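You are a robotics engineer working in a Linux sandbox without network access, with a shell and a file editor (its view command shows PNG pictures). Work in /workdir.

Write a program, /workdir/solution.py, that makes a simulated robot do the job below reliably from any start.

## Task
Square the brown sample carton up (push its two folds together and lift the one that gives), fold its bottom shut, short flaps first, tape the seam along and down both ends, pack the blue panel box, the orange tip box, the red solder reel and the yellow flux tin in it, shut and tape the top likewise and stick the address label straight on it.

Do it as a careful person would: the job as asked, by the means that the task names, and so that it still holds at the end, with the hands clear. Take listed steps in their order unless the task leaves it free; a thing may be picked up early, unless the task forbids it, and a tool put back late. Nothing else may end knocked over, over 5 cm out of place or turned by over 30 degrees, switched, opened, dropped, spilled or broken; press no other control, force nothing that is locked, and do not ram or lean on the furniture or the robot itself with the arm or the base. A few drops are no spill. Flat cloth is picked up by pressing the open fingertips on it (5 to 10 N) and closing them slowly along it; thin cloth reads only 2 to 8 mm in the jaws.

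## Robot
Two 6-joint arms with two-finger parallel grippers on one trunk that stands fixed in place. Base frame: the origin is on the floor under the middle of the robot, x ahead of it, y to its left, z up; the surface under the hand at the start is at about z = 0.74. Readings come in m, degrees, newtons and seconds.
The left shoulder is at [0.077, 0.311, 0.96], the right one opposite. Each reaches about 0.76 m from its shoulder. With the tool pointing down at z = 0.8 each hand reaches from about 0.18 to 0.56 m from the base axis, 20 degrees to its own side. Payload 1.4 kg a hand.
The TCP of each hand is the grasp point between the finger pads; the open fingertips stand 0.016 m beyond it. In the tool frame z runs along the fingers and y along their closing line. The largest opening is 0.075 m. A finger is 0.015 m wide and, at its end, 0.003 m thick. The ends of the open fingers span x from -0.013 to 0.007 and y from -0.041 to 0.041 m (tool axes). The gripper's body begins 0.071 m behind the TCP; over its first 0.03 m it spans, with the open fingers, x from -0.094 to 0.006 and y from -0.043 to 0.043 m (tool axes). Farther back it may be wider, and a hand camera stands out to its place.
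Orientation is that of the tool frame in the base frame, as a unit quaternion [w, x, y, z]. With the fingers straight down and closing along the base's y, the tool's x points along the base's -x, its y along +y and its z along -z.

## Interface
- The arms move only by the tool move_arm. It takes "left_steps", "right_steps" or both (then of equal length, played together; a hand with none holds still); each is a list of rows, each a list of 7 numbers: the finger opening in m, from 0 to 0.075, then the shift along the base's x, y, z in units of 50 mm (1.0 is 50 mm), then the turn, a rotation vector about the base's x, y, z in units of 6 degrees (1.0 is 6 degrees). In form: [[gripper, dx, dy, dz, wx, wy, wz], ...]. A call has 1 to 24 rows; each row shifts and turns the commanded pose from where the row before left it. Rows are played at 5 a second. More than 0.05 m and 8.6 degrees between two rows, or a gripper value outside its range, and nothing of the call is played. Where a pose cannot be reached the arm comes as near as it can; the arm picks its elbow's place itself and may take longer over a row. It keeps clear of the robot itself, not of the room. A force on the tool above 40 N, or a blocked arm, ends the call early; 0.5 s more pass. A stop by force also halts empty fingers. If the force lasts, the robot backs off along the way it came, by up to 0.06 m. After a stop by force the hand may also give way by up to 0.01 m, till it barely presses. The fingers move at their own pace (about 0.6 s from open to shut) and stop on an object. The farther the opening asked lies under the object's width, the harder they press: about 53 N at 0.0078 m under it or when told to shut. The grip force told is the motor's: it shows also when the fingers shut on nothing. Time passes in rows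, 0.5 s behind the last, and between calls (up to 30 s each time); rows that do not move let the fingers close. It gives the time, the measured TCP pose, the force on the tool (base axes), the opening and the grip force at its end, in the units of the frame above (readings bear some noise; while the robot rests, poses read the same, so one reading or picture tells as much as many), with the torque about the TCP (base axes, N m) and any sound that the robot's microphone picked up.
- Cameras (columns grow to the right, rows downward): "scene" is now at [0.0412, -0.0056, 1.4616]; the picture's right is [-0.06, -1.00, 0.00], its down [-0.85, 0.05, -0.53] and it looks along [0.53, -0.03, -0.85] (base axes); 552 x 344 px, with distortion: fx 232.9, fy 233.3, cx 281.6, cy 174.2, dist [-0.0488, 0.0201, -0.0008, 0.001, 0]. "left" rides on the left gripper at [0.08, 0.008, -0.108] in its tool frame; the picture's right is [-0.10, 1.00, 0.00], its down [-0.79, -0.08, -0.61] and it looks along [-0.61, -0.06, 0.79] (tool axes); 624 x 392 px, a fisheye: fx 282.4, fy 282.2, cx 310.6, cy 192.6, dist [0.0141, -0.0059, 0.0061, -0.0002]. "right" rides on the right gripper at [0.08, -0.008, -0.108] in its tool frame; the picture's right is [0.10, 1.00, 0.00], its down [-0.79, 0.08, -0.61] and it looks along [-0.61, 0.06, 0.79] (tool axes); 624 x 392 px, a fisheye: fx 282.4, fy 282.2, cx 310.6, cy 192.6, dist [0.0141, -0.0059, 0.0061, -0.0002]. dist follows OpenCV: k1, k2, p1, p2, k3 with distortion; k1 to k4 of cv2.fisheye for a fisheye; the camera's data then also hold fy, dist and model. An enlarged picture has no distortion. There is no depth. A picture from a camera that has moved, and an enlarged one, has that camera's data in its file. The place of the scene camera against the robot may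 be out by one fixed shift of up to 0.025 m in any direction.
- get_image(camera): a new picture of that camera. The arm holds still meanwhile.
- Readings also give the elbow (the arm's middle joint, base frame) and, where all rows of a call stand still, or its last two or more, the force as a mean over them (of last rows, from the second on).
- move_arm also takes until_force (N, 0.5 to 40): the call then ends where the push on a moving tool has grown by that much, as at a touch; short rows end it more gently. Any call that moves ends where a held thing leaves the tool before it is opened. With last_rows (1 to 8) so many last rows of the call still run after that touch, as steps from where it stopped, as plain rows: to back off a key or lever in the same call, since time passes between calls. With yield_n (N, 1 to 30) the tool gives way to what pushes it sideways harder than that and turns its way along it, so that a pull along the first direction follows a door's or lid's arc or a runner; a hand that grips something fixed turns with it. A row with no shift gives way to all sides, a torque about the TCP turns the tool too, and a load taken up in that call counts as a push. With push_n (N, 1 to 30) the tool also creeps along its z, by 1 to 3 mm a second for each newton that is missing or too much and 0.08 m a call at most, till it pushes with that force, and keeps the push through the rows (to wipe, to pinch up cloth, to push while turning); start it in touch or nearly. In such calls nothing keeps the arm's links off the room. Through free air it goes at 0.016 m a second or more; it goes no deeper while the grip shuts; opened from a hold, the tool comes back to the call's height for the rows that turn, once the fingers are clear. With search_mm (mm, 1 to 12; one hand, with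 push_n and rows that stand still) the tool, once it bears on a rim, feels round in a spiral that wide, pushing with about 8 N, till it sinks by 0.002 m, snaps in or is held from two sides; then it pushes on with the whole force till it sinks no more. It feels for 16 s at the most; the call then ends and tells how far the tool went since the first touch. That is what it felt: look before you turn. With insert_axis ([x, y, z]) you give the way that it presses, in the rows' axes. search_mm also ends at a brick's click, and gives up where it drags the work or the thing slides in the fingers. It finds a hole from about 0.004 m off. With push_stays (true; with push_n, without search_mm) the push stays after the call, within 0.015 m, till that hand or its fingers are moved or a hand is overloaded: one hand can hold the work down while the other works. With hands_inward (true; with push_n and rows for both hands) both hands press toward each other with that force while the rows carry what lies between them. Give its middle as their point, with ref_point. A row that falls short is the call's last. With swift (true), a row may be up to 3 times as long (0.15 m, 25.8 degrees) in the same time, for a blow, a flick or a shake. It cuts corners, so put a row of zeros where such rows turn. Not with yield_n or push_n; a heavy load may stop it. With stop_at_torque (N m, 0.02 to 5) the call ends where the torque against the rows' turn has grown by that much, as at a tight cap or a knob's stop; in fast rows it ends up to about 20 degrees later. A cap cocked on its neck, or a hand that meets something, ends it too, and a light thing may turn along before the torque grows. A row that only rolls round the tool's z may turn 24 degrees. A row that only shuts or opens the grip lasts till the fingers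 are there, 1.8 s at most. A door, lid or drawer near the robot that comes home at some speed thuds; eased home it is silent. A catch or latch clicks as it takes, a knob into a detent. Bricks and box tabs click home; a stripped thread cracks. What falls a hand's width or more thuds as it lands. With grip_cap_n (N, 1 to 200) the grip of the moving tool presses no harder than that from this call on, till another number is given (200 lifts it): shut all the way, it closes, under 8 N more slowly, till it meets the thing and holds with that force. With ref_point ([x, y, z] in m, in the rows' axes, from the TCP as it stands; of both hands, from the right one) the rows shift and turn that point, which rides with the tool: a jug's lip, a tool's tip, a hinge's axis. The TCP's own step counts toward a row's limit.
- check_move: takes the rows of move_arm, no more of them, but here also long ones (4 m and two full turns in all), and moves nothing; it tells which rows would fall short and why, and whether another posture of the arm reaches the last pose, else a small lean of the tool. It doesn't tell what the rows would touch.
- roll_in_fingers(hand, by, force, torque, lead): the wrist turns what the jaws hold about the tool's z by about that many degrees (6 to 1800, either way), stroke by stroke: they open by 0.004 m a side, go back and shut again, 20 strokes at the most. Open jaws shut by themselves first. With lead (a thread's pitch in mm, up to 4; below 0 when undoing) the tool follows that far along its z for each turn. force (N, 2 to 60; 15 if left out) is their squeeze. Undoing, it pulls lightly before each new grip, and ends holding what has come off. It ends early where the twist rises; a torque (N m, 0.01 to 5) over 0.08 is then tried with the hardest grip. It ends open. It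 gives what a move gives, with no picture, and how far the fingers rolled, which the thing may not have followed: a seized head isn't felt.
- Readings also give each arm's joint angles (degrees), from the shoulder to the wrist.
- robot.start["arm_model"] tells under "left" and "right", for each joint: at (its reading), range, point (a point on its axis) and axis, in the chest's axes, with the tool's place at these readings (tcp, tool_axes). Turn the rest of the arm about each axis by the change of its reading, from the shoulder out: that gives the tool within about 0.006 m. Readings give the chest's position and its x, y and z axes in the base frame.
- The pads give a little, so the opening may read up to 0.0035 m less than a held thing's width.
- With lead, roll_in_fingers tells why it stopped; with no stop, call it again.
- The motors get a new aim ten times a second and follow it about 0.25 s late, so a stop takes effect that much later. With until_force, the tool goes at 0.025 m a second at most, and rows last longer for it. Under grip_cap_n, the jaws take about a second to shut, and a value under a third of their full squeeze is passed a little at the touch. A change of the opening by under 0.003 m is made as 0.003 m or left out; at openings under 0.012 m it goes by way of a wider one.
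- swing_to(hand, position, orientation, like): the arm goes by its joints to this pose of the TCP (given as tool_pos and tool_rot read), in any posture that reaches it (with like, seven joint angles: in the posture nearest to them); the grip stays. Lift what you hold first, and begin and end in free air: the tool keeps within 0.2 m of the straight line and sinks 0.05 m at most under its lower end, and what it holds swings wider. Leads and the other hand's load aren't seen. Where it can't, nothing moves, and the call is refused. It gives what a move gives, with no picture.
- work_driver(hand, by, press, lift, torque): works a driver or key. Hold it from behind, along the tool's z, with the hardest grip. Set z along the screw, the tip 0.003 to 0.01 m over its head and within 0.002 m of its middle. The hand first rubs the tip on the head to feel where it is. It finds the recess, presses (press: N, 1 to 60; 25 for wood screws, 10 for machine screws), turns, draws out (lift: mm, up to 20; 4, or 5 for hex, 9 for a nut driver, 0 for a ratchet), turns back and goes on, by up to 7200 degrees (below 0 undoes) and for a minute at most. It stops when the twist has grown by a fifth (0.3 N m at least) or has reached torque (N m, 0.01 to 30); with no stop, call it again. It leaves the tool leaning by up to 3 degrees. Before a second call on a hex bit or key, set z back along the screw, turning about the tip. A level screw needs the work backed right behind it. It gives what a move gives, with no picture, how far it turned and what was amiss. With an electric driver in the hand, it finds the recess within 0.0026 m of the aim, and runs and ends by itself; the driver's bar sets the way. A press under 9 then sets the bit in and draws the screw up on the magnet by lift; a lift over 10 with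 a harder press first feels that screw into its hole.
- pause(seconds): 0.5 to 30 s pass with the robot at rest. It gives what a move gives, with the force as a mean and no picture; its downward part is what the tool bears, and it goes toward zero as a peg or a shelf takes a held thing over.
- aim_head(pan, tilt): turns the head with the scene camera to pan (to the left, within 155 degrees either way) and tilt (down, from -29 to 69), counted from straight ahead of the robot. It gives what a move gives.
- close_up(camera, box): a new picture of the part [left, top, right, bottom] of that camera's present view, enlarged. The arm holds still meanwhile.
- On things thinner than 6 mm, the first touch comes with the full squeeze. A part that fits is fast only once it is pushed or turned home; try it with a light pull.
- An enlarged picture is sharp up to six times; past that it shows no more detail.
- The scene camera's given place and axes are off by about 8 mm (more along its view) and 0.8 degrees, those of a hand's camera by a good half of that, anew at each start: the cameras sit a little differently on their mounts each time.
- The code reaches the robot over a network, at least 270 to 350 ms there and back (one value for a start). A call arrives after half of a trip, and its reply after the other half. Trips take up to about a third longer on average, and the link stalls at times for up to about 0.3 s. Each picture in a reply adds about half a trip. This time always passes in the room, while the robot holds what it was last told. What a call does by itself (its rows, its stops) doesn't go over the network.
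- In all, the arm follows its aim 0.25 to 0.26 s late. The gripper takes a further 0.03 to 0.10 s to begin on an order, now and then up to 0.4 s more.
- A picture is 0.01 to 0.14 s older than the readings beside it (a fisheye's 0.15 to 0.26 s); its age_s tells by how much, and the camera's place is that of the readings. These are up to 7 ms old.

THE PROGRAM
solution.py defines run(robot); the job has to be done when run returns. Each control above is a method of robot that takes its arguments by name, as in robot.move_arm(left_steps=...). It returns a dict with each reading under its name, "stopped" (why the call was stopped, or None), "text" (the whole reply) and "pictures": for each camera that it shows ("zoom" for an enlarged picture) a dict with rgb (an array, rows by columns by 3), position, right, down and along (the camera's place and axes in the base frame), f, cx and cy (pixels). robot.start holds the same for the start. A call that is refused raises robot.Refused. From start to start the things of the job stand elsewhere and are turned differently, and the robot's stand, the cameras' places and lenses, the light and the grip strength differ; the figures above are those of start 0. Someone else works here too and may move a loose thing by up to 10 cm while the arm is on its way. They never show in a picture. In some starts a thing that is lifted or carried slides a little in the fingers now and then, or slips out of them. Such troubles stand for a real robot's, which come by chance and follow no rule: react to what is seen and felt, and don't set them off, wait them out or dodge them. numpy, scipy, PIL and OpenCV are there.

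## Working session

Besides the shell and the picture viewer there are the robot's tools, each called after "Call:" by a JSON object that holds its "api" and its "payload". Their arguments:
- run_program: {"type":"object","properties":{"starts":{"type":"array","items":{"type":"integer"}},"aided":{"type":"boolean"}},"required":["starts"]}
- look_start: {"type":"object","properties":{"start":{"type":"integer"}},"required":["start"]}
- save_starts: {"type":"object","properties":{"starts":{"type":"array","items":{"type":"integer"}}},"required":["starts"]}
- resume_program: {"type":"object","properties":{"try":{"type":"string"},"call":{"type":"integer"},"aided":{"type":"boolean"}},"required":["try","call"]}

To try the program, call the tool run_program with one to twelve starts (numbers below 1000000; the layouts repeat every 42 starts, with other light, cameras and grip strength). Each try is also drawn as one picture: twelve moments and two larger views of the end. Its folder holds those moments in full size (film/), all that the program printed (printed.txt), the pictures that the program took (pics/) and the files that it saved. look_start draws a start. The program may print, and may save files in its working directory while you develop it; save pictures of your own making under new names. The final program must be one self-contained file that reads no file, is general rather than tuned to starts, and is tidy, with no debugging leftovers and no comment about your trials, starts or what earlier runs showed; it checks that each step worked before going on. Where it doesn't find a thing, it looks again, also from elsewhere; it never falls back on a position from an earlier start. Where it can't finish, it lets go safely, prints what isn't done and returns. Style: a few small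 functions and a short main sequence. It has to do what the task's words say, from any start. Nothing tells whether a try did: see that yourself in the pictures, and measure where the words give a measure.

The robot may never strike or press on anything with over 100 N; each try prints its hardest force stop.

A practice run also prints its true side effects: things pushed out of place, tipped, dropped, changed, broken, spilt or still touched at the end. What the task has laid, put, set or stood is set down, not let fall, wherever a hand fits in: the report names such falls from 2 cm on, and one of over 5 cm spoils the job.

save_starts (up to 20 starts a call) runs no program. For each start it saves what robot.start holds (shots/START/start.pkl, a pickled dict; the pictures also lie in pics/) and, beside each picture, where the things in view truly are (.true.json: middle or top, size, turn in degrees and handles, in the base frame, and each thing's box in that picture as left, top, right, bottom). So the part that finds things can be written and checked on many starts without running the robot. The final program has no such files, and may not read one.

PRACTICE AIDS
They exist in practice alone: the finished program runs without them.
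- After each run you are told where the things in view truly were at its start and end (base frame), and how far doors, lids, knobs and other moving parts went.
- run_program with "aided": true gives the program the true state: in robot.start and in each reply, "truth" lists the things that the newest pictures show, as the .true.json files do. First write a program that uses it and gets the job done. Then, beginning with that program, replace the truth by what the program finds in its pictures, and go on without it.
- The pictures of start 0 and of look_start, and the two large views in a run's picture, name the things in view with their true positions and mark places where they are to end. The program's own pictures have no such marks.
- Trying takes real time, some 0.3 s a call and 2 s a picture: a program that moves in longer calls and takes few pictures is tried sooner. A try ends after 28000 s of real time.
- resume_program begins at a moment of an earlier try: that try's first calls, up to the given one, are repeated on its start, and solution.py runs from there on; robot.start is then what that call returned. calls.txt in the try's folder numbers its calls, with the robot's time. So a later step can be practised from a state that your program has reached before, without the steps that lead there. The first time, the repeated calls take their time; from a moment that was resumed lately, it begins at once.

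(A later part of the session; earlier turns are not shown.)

```bash
cd /workdir; ls; wc -l src/*.py dev/*; cat src/l_label.py src/m_main.py
```

```text
__pycache__
dev
pics
runs
shots
solution.py
src
start0
view
   283 src/a_geom.py
   209 src/b_arms.py
   157 src/c_see.py
   152 src/d_things.py
   187 src/e_bench.py
   173 src/f_square.py
   156 src/g_carry.py
    82 src/h_flaps.py
    94 src/i_gun.py
   122 src/j_tape.py
   160 src/k_pack.py
   126 src/l_label.py
    49 src/m_main.py
     1 dev/_state.py
    42 dev/base.py
     9 dev/c1.py
    11 dev/cls.py
    15 dev/col.py
   195 dev/dbg.py
    20 dev/e1.py
    11 dev/e10.py
    15 dev/e11.py
    22 dev/e12.py
    14 dev/e13.py
    15 dev/e14.py
     8 dev/e15.py
    12 dev/e16.py
    18 dev/e17.py
    10 dev/e18.py
    16 dev/e19.py
     9 dev/e2.py
    35 dev/e20.py
    17 dev/e21.py
     7 dev/e22.py
    10 dev/e23.py
     7 dev/e24.py
    18 dev/e25.py
    20 dev/e26.py
    11 dev/e27.py
    25 dev/e3.py
    18 dev/e4.py
    26 dev/e5.py
    16 dev/e6.py
    21 dev/e7.py
    16 dev/e8.py
    20 dev/e9.py
     8 dev/ed.py
    26 dev/fake.py
    19 dev/k1.py
     8 dev/k2.py
     2 dev/last
    30 dev/lay.py
     3 dev/lg
    12 dev/lib.py
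     2 dev/mk
     8 dev/names.py
    27 dev/offline.py
    61 dev/old_h_flaps.py
    16 dev/ortho.py
    21 dev/ov.py
    13 dev/res
   300 dev/rig.py
    33 dev/s1.py
    27 dev/s2.py
    31 dev/s3.py
    30 dev/s4.py
     2 dev/scene0.py
     4 dev/state
     3 dev/sum
    14 dev/t1.py
    20 dev/t2.py
    40 dev/t3.py
    15 dev/t4.py
    12 dev/tile.py
     3 dev/v
    19 dev/x1.py
     7 dev/x2.py
    10 dev/x3.py
    14 dev/x4.py
    26 dev/x5.py
     6 dev/y1.py
     1 dev/y2.py
  3533 total


# ---------------------------------------------------------------- the address label

LABEL_BALLS = beads(TIP + .025 * Z, TIP + .07 * Z, .03, 3)


def pinching(label, side, x, z, grip=0., slope=1.):
    """Slanted fingers, one above the other, at this place over the label's middle line."""
    ahead, across, _ = label.axes.T
    return Aim(label.at(x, 0, z), frame(ahead - slope * Z, side * across), grip)


def at_label(bench, feeder):
    """The left hand's stages to the label's free end and away with it, and their score."""
    def way(hand, side):
        return [pinching(feeder.shifted(0, -.033, 90), side, x, Feeder.size[2] + z, grip) for x, z, grip in
                ((-.035, .05, .075), (-.016, -.01, .075), (-.03, .001, .075), (-.03, .001, .032), (-.028, .013, .016),
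                 (-.028, .013, 0), (-.04, .03, 0), (-.045, .12, 0))]
    return either(way, bench.obstacles(FEEDER), (-1, 1), hands=['left'])


def slide_feeder(bench, goal):
    for _ in range(5):
        shift = goal.at() - bench.spots[FEEDER].at()
        if norm(shift) < .015:
            return
        drag(bench, FEEDER, vec(0, .036 * bench.kinds[FEEDER].loaded, Feeder.size[2]), shift, 10)
    raise Trouble('the label feeder does not slide')


def peel_label(bench):
    """Feels for the feeder's top and front with open fingers, then pinches the label's free end and peels it off."""
    arms = bench.arms
    near, pinch, *rest = (stage['left'] for stage in bench.approach(FEEDER, lambda spot: at_label(bench, spot)[0]))
    ahead = bench.spots[FEEDER].axes[:, 1]
    arms.follow({'left': near}, within=.003)
    error = arms.feel('left', near.moved(-.0165 * Z).pressing(-5 * Z))
    arms.follow({'left': near.moved(error - .008 * Z)}, within=.003)
    error += arms.feel('left', near.moved(error - .008 * Z + .026 * ahead).pressing(4 * ahead))
    arms.follow({'left': pinch.moved(error)}, within=.002, tries=4)
    for aim in rest:
        arms.glide({'left': aim.moved(error)}, step=.006)


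def sloping(bench, spot, x, z, slope=1.):
    """The left hand, rolled as it is, holds the label along the spot's x."""
    axes = bench.arms.aim['left'].axes
    return {'left': pinching(spot, np.sign(axes[:, 0] @ np.cross(Z, axes[:, 2])), x, z, 0., slope)}


def holds_label(bench):
    """Shows the left fingers to the scene camera, which looks for white beyond them."""
    bench.go(sloping(bench, Spot(.46, -.06, -48), 0, .22, .3))
    label = Box(bench.arms.point('left', TIP + .045 * Z), vec(.018, .002, .025), bench.arms.pose('left')[1])
    return bench.close(label.middle, .1).share([label.corners()], 'white') > .4


def take_label(bench):
    """Brings the feeder within reach, and takes the label off it."""
    for _ in range(4):
        goals = [bench.spots[FEEDER]._replace(x=bench.spots[FEEDER].x + out) for out in np.arange(0, .2, .02)]
        slide_feeder(bench, next((goal for goal in goals if at_label(bench, goal.shifted(0, -.01))[1] > .6), goals[-1]))
        peel_label(bench)
        bench.arms.load['left'] = LABEL_BALLS
        if holds_label(bench):
            bench.kinds[FEEDER] = Feeder(loaded=False)
            return
        del bench.arms.load['left']
        bench.find(FEEDER)
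    raise Trouble('the label does not come off its feeder')


def label_place(spot):
    return spot.shifted(0, -.036)


def laying(bench, spot):
    """The stages that lay the held label on a long flap, its far end first."""
    return [sloping(bench, label_place(spot), x, bench.kinds[CARTON].rim + z)
            for x, z in ((-.008, .114), (-.008, .089), (-.008, .07), (-.018, .049), (-.03, .02))]


def pressing_label(bench, x):
    """The right fingertips come down on the label at this place along it."""
    label = label_place(bench.spots[CARTON])
    aim = Aim(label.at(x, 0, bench.kinds[CARTON].rim + .004), leaning(label.axes[:, 0], 30), .036, TIP + .006 * X)
    return [{'right': aim.moved(.014 * Z)}, {'right': aim.pressing(-6 * Z)}]


def label_skew(bench):
    """How far the label on the carton is turned against the seam."""
    def looks(values):
        return [('white', [Spot(*values).box((-.05, .05), (-.031, .031), (top, top + .0005)).corners()])]

    spot, top = bench.find(CARTON), bench.kinds[CARTON].rim + .001
    guesses = [label_place(spot).shifted(x, y)[:3] for x, y in product((-.02, 0, .02), repeat=2)]
    values = bench.detail.fit(looks, guesses, np.diag((.002, .002, 1)))
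    if bench.detail.share(looks(values)[0][1], 'white') < .6:
        raise Trouble('the label is not on the carton')
    return values[2] - spot.yaw


def stick_label(bench):
    """The right hand holds the label down while the left one lets go of it, and then presses it on all along."""
    arms = bench.arms
    bring(bench, -45, within=.035)
    home = bench.find(FEEDER)
    take_label(bench)
    arms.follow(*bench.approach(CARTON, lambda spot: laying(bench, spot)), within=.003, step=.006)
    del arms.load['left']
    ahead, stages = bench.spots[CARTON].axes[:, 0], pressing_label(bench, .022)
    bench.go({'right': stages[0]['right'].moved(.03 * Z + .02 * ahead)})
    arms.follow(*stages)
    arms.grip('left', .016)
    arms.glide({'left': arms.aim['left'].moved(.02 * Z - .05 * ahead)}, step=.005)
    arms.withdraw('left', back=.08)
    for x in (0, -.02, -.038, .038):
        arms.glide({'right': arms.aim['right'].pressing(NONE).moved(.014 * Z)})
        arms.follow(*pressing_label(bench, x), tries=2)
    arms.withdraw('right', back=.06)
    bench.park()
    slide_feeder(bench, home)
    bench.park()
    if abs(label_skew(bench)) > 6:
        raise Trouble('the label is stuck on askew')


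# ---------------------------------------------------------------- the job

def make_room(bench):
    bench.gun_home = bench.spots[GUN]
    move_gun(bench, gun_rest(bench))
    bench.park()
    clear_behind(bench)
    bench.find(CARTON)


def return_gun(bench):
    """Lays the gun where it was, or as near to there as the hand gets."""
    goals = [bench.gun_home._replace(x=bench.gun_home.x + out) for out in np.arange(0, .1, .01)]
    move_gun(bench, next((goal for goal in goals if easiest_hold(bench, goal)[1] > .25), goals[-1]))
    bench.park()


STEPS = [('make room', make_room), ('square the carton up', square_up), ('stand it bottom up', stand_up),
         ('fold the short bottom flaps', fold_short), ('fold the long bottom flaps', fold_long),
         ('tape the bottom', tape_seam), ('turn the carton over', turn_over), ('pack it', pack),
         ('fold the short top flaps', fold_short), ('fold the long top flaps', fold_long),
         ('tape the top', tape_seam), ('stick the label on', stick_label), ('put the tape gun back', return_gun)]


def give_up(bench):
    """Sets down what the hands hold, and takes them clear."""
    arms = bench.arms
    for hand in SIDE:
        with suppress(Trouble, arms.robot.Refused):
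            if arms.load.pop(hand, None) is not None:
                arms.glide({hand: Aim(*arms.pose(hand), 0., NONE).moved(-.25 * Z)}, until_force=8)
            arms.let_go(hand, .06)
    with suppress(Trouble, arms.robot.Refused):
        bench.park()


def run(robot):
    bench = Bench(Arms(robot))
    steps = [('calibrate the camera', Bench.calibrate), ('find all things', Bench.survey), *STEPS]
    for number, (_, step) in enumerate(steps):
        try:
            step(bench)
        except (Trouble, robot.Refused) as trouble:
            give_up(bench)
            print('Stopped because %s. Not done: %s.' % (trouble, ', '.join(what for what, _ in steps[number:])))
            return
    print('The carton is packed, taped and labelled.')
```

```bash
cd /workdir; cat src/a_geom.py src/b_arms.py
```

```text
"""Squares up, tapes, packs and labels the sample carton with two arms.

Lengths are in metres and angles in degrees, in the robot's base frame.
"""
from contextlib import suppress
from itertools import product
from typing import NamedTuple

import cv2
import numpy as np
from scipy.optimize import least_squares


# ---------------------------------------------------------------- geometry

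X, Y, Z = np.eye(3)
NONE = np.zeros(3)
SIDE = {'left': 1, 'right': -1}
OTHER = {'left': 'right', 'right': 'left'}
TABLE = .74


class Trouble(Exception):
    """A step could not be done."""


def vec(*values):
    return np.array(values, float)


def norm(v):
    return float(np.linalg.norm(v))


def unit(v):
    return v / norm(v)


def sin(angle):
    return np.sin(np.radians(angle))


def cos(angle):
    return np.cos(np.radians(angle))


def wrap(angle, period=360):
    return (angle + period / 2) % period - period / 2


def heading(angle):
    return vec(cos(angle), sin(angle), 0)


def angle_of(x, y):
    return np.degrees(np.arctan2(y, x))


def rot(axis, angle):
    return cv2.Rodrigues(unit(axis) * np.radians(angle))[0]


def rotvec(matrix):
    return cv2.Rodrigues(np.ascontiguousarray(matrix))[0].ravel()


def from_quaternion(q):
    return cv2.Rodrigues(2 * np.arctan2(norm(q[1:]), q[0]) * unit(vec(*q[1:]) + 1e-12))[0]


def to_quaternion(matrix):
    turn = rotvec(matrix) + 1e-12
    return [float(np.cos(norm(turn) / 2)), *map(float, unit(turn) * np.sin(norm(turn) / 2))]


def frame(z, x):
    """Axes with this z, and an x as near to the given one as can be."""
    z = unit(z)
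    x = unit(x - z * (x @ z))
    return np.column_stack([x, np.cross(z, x), z])


def leaning(x, tilt=0, toward=None, lean=0):
    """A tool that points down, its camera on side x; the tip is tilted away from x, and leant toward a side."""
    axes = rot(np.cross(Z, x), tilt) @ frame(-Z, x)
    return axes if toward is None else rot(np.cross(toward, Z), lean) @ axes


class Box(NamedTuple):
    middle: np.ndarray
    half: np.ndarray
    axes: np.ndarray = np.eye(3)

    def corners(self):
        signs = np.array([[i, j, k] for i in (-1, 1) for j in (-1, 1) for k in (-1, 1)])
        return self.middle + (signs * self.half) @ self.axes.T

    def gap(self, balls):
        """Distance from the box of each ball (x, y, z, radius); below 0 where they overlap."""
        out = np.abs((balls[..., :3] - self.middle) @ self.axes) - self.half
        return np.linalg.norm(np.maximum(out, 0), axis=-1) + np.minimum(out.max(-1), 0) - balls[..., 3]


def beads(a, b, radius, count):
    return np.c_[np.linspace(a, b, count), np.broadcast_to(radius, count)]


def placed(balls, origin, axes):
    centres = np.einsum('...ij,nj->...ni', axes, balls[:, :3]) + origin[..., None, :]
    return np.concatenate([centres, np.broadcast_to(balls[:, 3:], (*centres.shape[:-1], 1))], -1)


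# ---------------------------------------------------------------- the arms' build

LOW = vec(-148, -88, 16, -88, 2, -118)
HIGH = vec(173, 118, 175, 88, 178, 118)
STIFFNESS = vec(80, 80, 80, 10, 10, 10)         # N m per radian
FRICTION = vec(1, 1, 1, .15, .15, .15)          # N m
TIP = vec(0, 0, .016)                           # the fingertips, in the tool's frame
TRUNK = [Box(vec(0, 0, .8), vec(.155, .4, .105)), Box(vec(0, 0, 1.25), vec(.05, .05, .35))]


class Aim(NamedTuple):
    """Where a point that rides with the tool is to be, the force that it is to press with, and the drag to expect."""
    point: np.ndarray
    axes: np.ndarray
    grip: float = 0.
    at: np.ndarray = TIP
    push: np.ndarray = NONE
    drag: np.ndarray = NONE

    @property
    def tcp(self):
        return self.point - self.axes @ self.at

    def moved(self, shift):
        return self._replace(point=self.point + shift)

    def pressing(self, push, drag=NONE):
        return self._replace(push=push, drag=drag)

    def opened(self, grip):
        return self._replace(grip=grip)


class Hold(NamedTuple):
    """The TCP and the tool's axes in the frame of a gripped thing."""
    tcp: np.ndarray
    axes: np.ndarray

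    def aim(self, point, axes, at, grip=0.):
        """Puts the thing's own point `at` on the point, with the thing turned to these axes."""
        return Aim(point, axes @ self.axes, grip, (at - self.tcp) @ self.axes)

    def load(self, balls):
        return placed(balls, -self.tcp @ self.axes, self.axes.T)


def touching(point, axes, toward):
    """Shut fingertips with that corner on the point which is foremost in this direction."""
    return Aim(point, axes, 0., TIP + vec(.007, .003, 0) * np.clip(3 * toward @ axes, -1, 1))


def outward(hand, point):
    """The level direction from the hand's shoulder to the point."""
    return unit((point - vec(.06, .3 * SIDE[hand], 0)) * vec(1, 1, 0))


def spin(axis, angles):
    """Rotations about the axis with this index, for an array of angles."""
    i, j = (axis + 1) % 3, (axis + 2) % 3
    out = np.zeros((*np.shape(angles), 3, 3))
    out[..., axis, axis] = 1
    out[..., i, i] = out[..., j, j] = cos(angles)
    out[..., j, i] = sin(angles)
    out[..., i, j] = -out[..., j, i]
    return out


def forward(hand, q):
    """TCP, tool axes, and the points that outline the links, at joint angles q."""
    s = SIDE[hand]
    axes = spin(2, -s * q[..., 0])
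    shoulder = vec(.06, .3 * s, .96) + .02 * axes[..., 0]
    axes = axes @ spin(1, q[..., 1])
    elbow = shoulder + .264 * axes[..., 2]
    fore = axes @ spin(1, q[..., 2] - 90)
    pitch = elbow + fore @ vec(.245, 0, .06)
    axes = fore @ spin(1, q[..., 3])
    wrist = pitch + .074 * axes[..., 0]
    outline = shoulder, elbow, elbow + .05 * fore[..., 2], pitch, wrist, wrist + .04 * axes[..., 2]
    axes = axes @ spin(2, s * (q[..., 4] - 90)) @ spin(0, -s * q[..., 5])
    return wrist + axes @ vec(.1663, 0, -.044), axes @ np.array([Z, Y, -X]), outline


def inverse(hand, tcp, axes):
    """Joint angles for poses, whether in their range or not; the arm is stretched where it is too far."""
    s = SIDE[hand]
    wrist = tcp - axes @ vec(.044, 0, .1663) - vec(.06, .3 * s, .96)
    yaw = angle_of(wrist[..., 0], wrist[..., 1])
    axes = spin(2, -yaw) @ axes
    side = np.degrees(np.arcsin(np.clip(axes[..., 1, 2], -1, 1)))
    pitch = wrap(angle_of(axes[..., 0, 2], -axes[..., 2, 2]) - 90) + 90
    rest = spin(2, -side) @ spin(1, -pitch) @ axes
    roll = angle_of(rest[..., 1, 1], rest[..., 2, 1])
    out, up = np.hypot(wrist[..., 0], wrist[..., 1]) - .02 - .074 * cos(pitch), wrist[..., 2] + .074 * sin(pitch)
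    reach = np.hypot(out, up)
    bend = np.arccos(np.clip((.264 ** 2 + reach ** 2 - .245 ** 2 - .06 ** 2) / (.528 * reach), -1, 1))
    upper = angle_of(up, out) - np.degrees(bend)
    lower = angle_of(out - .264 * sin(upper), .264 * cos(upper) - up) + angle_of(.245, .06)
    return np.stack([-s * yaw, upper, wrap(lower - upper) + 90, wrap(pitch - lower), 90 + s * side, -s * roll], -1)


def joints(hand, aim):
    return inverse(hand, aim.tcp, aim.axes)


def jacobian(hand, q, at):
    tcp, axes, _ = forward(hand, q + np.vstack([np.zeros(6), .01 * np.eye(6)]))
    points = tcp + axes @ at
    turns = (axes[1:] @ axes[0].T)[:, (2, 0, 1), (1, 2, 0)]
    return np.c_[points[1:] - points[0], turns].T / np.radians(.01)


def hand_balls(width):
    """The gripper and its camera as balls, in the tool's frame."""
    parts = [beads((-.044, 0, -.11), (-.044, 0, -.166), .04, 3), beads((0, 0, -.135), (.07, 0, -.128), .01, 4),
             vec(.091, 0, -.122, .02)]
    thick = np.linspace(.003, .013, 7)
    for s in (1, -1):
        y = s * width / 2
        parts += [beads((.004, y + s * .002, .013), (-.005, y + s * .013, -.06), thick, 7),
                  beads((-.005, y + s * .002, .013), (-.08, y + s * .013, -.06), thick, 7),
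                  beads((-.012, s * .025, -.088), (-.076, s * .025, -.088), .02, 4)]
    return np.vstack(parts)


def arm_balls(hand, q, tool_balls):
    """An arm with the balls that ride on its tool, at joint angles q."""
    tcp, axes, (shoulder, elbow, crook, pitch, wrist, motor) = forward(hand, q)
    centres = np.concatenate([np.linspace(shoulder, elbow, 6, axis=-2)[..., 2:, :],
                              np.linspace(crook, pitch, 7, axis=-2), np.stack([wrist, motor], -2)], -2)
    links = np.concatenate([centres, np.full((*centres.shape[:-1], 1), .046)], -1)
    return np.concatenate([links, placed(tool_balls, tcp, axes)], -2)


def comfort(hand, aims, obstacles, load=None):
    """For each aim, 1 where the arm has ample room there and in its joints, and about 0 where it has none."""
    q = inverse(hand, np.array([aim.tcp for aim in aims]), np.array([aim.axes for aim in aims]))
    tool = hand_balls(aims[0].grip)
    need = np.minimum(.2 * (TIP[2] - tool[:, 2]), .022)
    if load is not None:
        tool, need = np.vstack([tool, load]), np.r_[need, np.full(len(load), .012)]
    balls = arm_balls(hand, q, tool)
    need = np.r_[np.full(balls.shape[1] - len(need), .03), need]
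    room = np.min([(box.gap(balls) + .004) / (need + .004) for box in obstacles + TRUNK], (0, 2))
    return np.minimum(np.minimum(room, 1), np.minimum(q - LOW, HIGH - q).min(-1) / 14)


def easiest(hand, way, obstacles, *ranges, load=None):
    """The style for which way(hand, *style), a list of aims, is most comfortable, and its score.

    A style has one value from each range, whose first values are preferred.
    """
    styles = list(product(*ranges))
    aims = [aim for style in styles for aim in way(hand, *style)]
    scores = comfort(hand, aims, obstacles, load).reshape(len(styles), -1).min(1)
    scores -= .03 * np.sum(list(product(*(range(len(values)) for values in ranges))), 1)
    return styles[scores.argmax()], scores.max()


def either(way, obstacles, *ranges, hands=SIDE, load=None):
    """The easiest way of any one hand as stages ({hand: aim}), and its score."""
    best = {hand: easiest(hand, way, obstacles, *ranges, load=load) for hand in hands}
    hand = max(best, key=lambda hand: best[hand][1])
    return [{hand: aim} for aim in way(hand, *best[hand][0])], best[hand][1]


def together(way, obstacles, *ranges):
    """The easiest ways of both hands as stages ({hand: aim}), the worse score, and their styles."""
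    styles, scores = zip(*(easiest(hand, way, obstacles, *ranges) for hand in SIDE))
    ways = [way(hand, *style) for hand, style in zip(SIDE, styles)]
    return [dict(zip(SIDE, aims)) for aims in zip(*ways)], min(scores), dict(zip(SIDE, styles))


# ---------------------------------------------------------------- moving the arms

MOST_LEAD = vec(7, 7, 7, 25, 25, 12)
MOST_LAG = .105                                         # farther behind its command, an arm counts as blocked


class Arms:
    """Moves the soft arms: by checked ways through free air, and with feedback where they touch."""

    def __init__(self, robot):
        self.robot = robot
        self.reading = robot.start
        self.sent = {hand: (*self.pose(hand), min(.075, self.width(hand))) for hand in SIDE}
        self.lead = {hand: np.zeros(6) for hand in SIDE}       # how far the joints' commands run ahead
        self.aim = {}
        self.load = {}                                         # balls of what a hand holds
        self.unsure = set()                                    # hands whose commanded pose a stop has changed
        self.sounds = ''
        self.random = np.random.default_rng(0)

    def call(self, name, **arguments):
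        reply = getattr(self.robot, name)(**arguments)
        if 't' in reply:
            self.reading = reply
            self.sounds += ''.join(line for line in reply['text'].split('\n') if line.startswith('heard'))
        return reply

    def pose(self, hand):
        return vec(*self.reading[hand + '_tool_pos']), from_quaternion(self.reading[hand + '_tool_rot'])

    def point(self, hand, at=TIP):
        tcp, axes = self.pose(hand)
        return tcp + axes @ at

    def width(self, hand):
        return self.reading[hand + '_gripper_width']

    def play(self, paths, step, **options):
        """Runs each hand through its list of (tcp, axes, opening); False if that was cut short."""
        rows, poses = {hand: [] for hand in paths}, {hand: [] for hand in paths}
        last = {hand: self.sent[hand] for hand in paths}
        for stage in zip(*paths.values()):
            stage = dict(zip(paths, stage))
            moves = {hand: (to[0] - last[hand][0], rotvec(to[1] @ last[hand][1].T)) for hand, to in stage.items()}
            count = max(max(norm(shift), norm(turn) * .3) for shift, turn in moves.values()) // step + 1
            for hand, (shift, turn) in moves.items():
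                tcp, axes, grip = last[hand]
                for part in np.arange(1, count + 1) / count:
                    opening = float(np.clip(grip + part * (stage[hand][2] - grip), 0, .075))
                    rows[hand].append([opening, *map(float, np.r_[shift / .05, np.degrees(turn) / 6] / count)])
                    poses[hand].append((tcp + part * shift, cv2.Rodrigues(part * turn)[0] @ axes, opening))
            last = stage
        for first in range(0, len(rows[hand]), 24):
            reply = self.call('move_arm', **{h + '_steps': rows[h][first:first + 24] for h in paths}, **options)
            stopped = reply['stopped'] or 'out of reach' in reply['text']
            for hand in paths:
                end = poses[hand][:first + 24][-1]
                self.sent[hand] = (*self.pose(hand), end[2]) if stopped else end
            if stopped:
                self.unsure |= set(paths)
                return False
        return True

    def command(self, hand, aim):
        """The pose to ask for so that the hand comes to its aim and presses there."""
        q = joints(hand, aim)
        jac = jacobian(hand, q, aim.at)[:3]
        strain = jac.T @ (aim.push + aim.drag) / STIFFNESS
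        strain = np.degrees(strain) / max(1, norm(jac @ strain) / MOST_LAG)
        return (*forward(hand, np.clip(q + self.lead[hand] + strain, LOW + .5, HIGH - .5))[:2], aim.grip)

    def glide(self, *stages, step=.015, **options):
        """Straight from one stage ({hand: aim}) to the next, without feedback."""
        self.aim.update(stages[-1])
        return self.play({hand: [self.command(hand, stage[hand]) for stage in stages] for hand in stages[0]},
                         step, **options)

    def correct(self, hand, aim, limit):
        """Adds to the lead what the hand lags behind its aim, except along its push. Returns that lag."""
        tcp, axes = self.pose(hand)
        lag = shift = aim.point - tcp - axes @ aim.at
        jac = jacobian(hand, joints(hand, aim), aim.at)
        if aim.push.any():
            along = unit(aim.push)
            spring = along @ np.linalg.inv(jac[:3] / STIFFNESS @ jac[:3].T)
            shift = lag - along * (spring @ lag) / (spring @ along)
            lag = lag - along * (lag @ along)
        lead = self.lead[hand] + .8 * np.degrees(np.linalg.solve(jac, np.r_[shift, rotvec(aim.axes @ axes.T)]))
        force = np.linalg.lstsq(jac[:3].T / FRICTION[:, None], STIFFNESS * np.radians(lead) / FRICTION, rcond=None)[0]
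        self.lead[hand] = lead / max(1, norm(force) / limit, *np.abs(lead) / MOST_LEAD)
        return norm(lag)

    def follow(self, *stages, within=.004, limit=14, tries=3, step=.012, most=1.):
        """From stage to stage with feedback, straining by `limit` newtons at most.

        False as soon as a hand is stopped, or stays farther than `most` from its aim.
        """
        for stage in stages:
            for _ in range(tries):
                if not self.glide(stage, step=step):
                    return False
                lag = max(self.correct(hand, aim, limit) for hand, aim in stage.items())
                if lag < within:
                    break
            if lag > most:
                return False
        return True

    def feel(self, hand, aim):
        """Presses at the aim, and returns the shift along the push from there to where the hand comes to rest."""
        if not self.follow({hand: aim}, within=.003, limit=9, tries=1):
            raise Trouble('the %s arm was stopped' % hand)
        return unit(aim.push) * ((self.point(hand, aim.at) - aim.point) @ unit(aim.push))

    def grip(self, hand, width, **options):
        self.aim[hand] = self.aim[hand].opened(width)
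        self.play({hand: [(*self.sent[hand][:2], width)]}, 1, **options)

    def let_go(self, hand, width, back=.06):
        """Eases off where the hand is, opens it, and draws it back along its fingers."""
        tcp, axes = self.pose(hand)
        self.lead[hand] = np.zeros(6)
        self.glide({hand: Aim(tcp, axes, self.aim[hand].grip, NONE)})
        self.grip(hand, width)
        self.glide({hand: self.aim[hand].moved(-back * axes[:, 2])})

    def withdraw(self, *hands, back=.09):
        """Eases off and draws the hands back along their fingers, all at once."""
        here = {hand: Aim(*self.pose(hand), self.aim[hand].grip, NONE) for hand in hands}
        self.lead.update({hand: np.zeros(6) for hand in hands})
        self.glide(here, {hand: aim.moved(-back * aim.axes[:, 2]) for hand, aim in here.items()})

    def stroke(self, *stages, step=.008):
        """Glides through the stages, and draws back if that is cut short."""
        done = self.glide(*stages, step=step)
        if not done:
            self.withdraw(*stages[0])
        return done

    def wait(self, seconds):
        self.call('pause', seconds=seconds)

    def tool_balls(self, hand, width):
        return np.vstack([hand_balls(width), *([self.load[hand]] if hand in self.load else [])])

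    def apart(self, hand, q, width):
        """The gap to the other arm, at each of the joint angles q."""
        other = OTHER[hand]
        balls = arm_balls(hand, q, self.tool_balls(hand, width))[..., None, :]
        still = arm_balls(other, inverse(other, *self.pose(other)), self.tool_balls(other, self.width(other)))
        return (np.linalg.norm(balls[..., :3] - still[:, :3], axis=-1) - balls[..., 3] - still[:, 3]).min((-1, -2))

    def clearance(self, hand, q, width, obstacles):
        """The least gap to the obstacles, the trunk and the other arm, at each of the joint angles q."""
        balls = arm_balls(hand, q, self.tool_balls(hand, width))
        return np.min([self.apart(hand, q, width), *(box.gap(balls).min(-1) for box in obstacles + TRUNK)], 0)

    def plan(self, hand, aim, obstacles):
        """A short way in joint angles that keeps off everything, or None."""
        start, goal = inverse(hand, *self.pose(hand)), joints(hand, aim)
        width = max(aim.grip, self.width(hand))
        ends = self.clearance(hand, np.array([start, goal]), width, obstacles) - .004

        def route(vias):
            nodes = [start, *vias, goal]
            return np.vstack([np.linspace(a, b, int(np.abs((b - a) * vec(1, 1, 1, .6, .6, .4)).max() / 2.5) + 2)[1:]
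                              for a, b in zip(nodes, nodes[1:])])

        def free(way, margin):
            run = np.linalg.norm(np.diff(forward(hand, way)[0], axis=0, prepend=self.pose(hand)[0][None]), axis=1).cumsum()
            need = np.minimum(margin, np.minimum(ends[0] + run / 6, ends[1] + (run[-1] - run) / 6))
            return all((self.clearance(hand, way[part], width, obstacles) > need[part]).all()
                       for part in (slice(2, None, 5), slice(None)))

        if free(route([]), .035):
            return route([])
        for margin, spread in ((.035, 12), (.03, 25), (.015, 15), (.015, 40)):
            tries = [np.clip(start + np.outer(np.sort(self.random.random(count)), goal - start)
                             + self.random.normal(0, spread, (count, 6)) - vec(0, spread / 2, 0, 0, 0, 0),
                             LOW + 5, HIGH - 5) for count in (1, 2) * 100]
            for way in sorted(map(route, tries), key=len):
                if free(way, margin):
                    return way
        return None

    def travel(self, hand, aim, obstacles):
        """Takes one hand through free air to its aim."""
        for _ in range(3):
            way = self.plan(hand, aim, obstacles)
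            if way is None:
                raise Trouble('no free way for the %s arm' % hand)
            self.lead[hand], self.aim[hand] = np.zeros(6), aim
            tcps, axes, _ = forward(hand, np.clip(way[::-2][::-1], LOW + .5, HIGH - .5))
            if self.play({hand: [(*pose, aim.grip) for pose in zip(tcps, axes)]}, .04):
                return self.settle(hand)
        raise Trouble('the %s arm was stopped on its way' % hand)

    def settle(self, hand):
        """After a stop, tells the robot afresh which pose is commanded."""
        if hand in self.unsure:
            tcp, axes, _ = self.sent[hand]
            try:
                self.call('swing_to', hand=hand, position=list(map(float, tcp)), orientation=to_quaternion(axes),
                          like=self.reading[hand + '_joint angles'])
                self.unsure.discard(hand)
            except self.robot.Refused:
                pass
```

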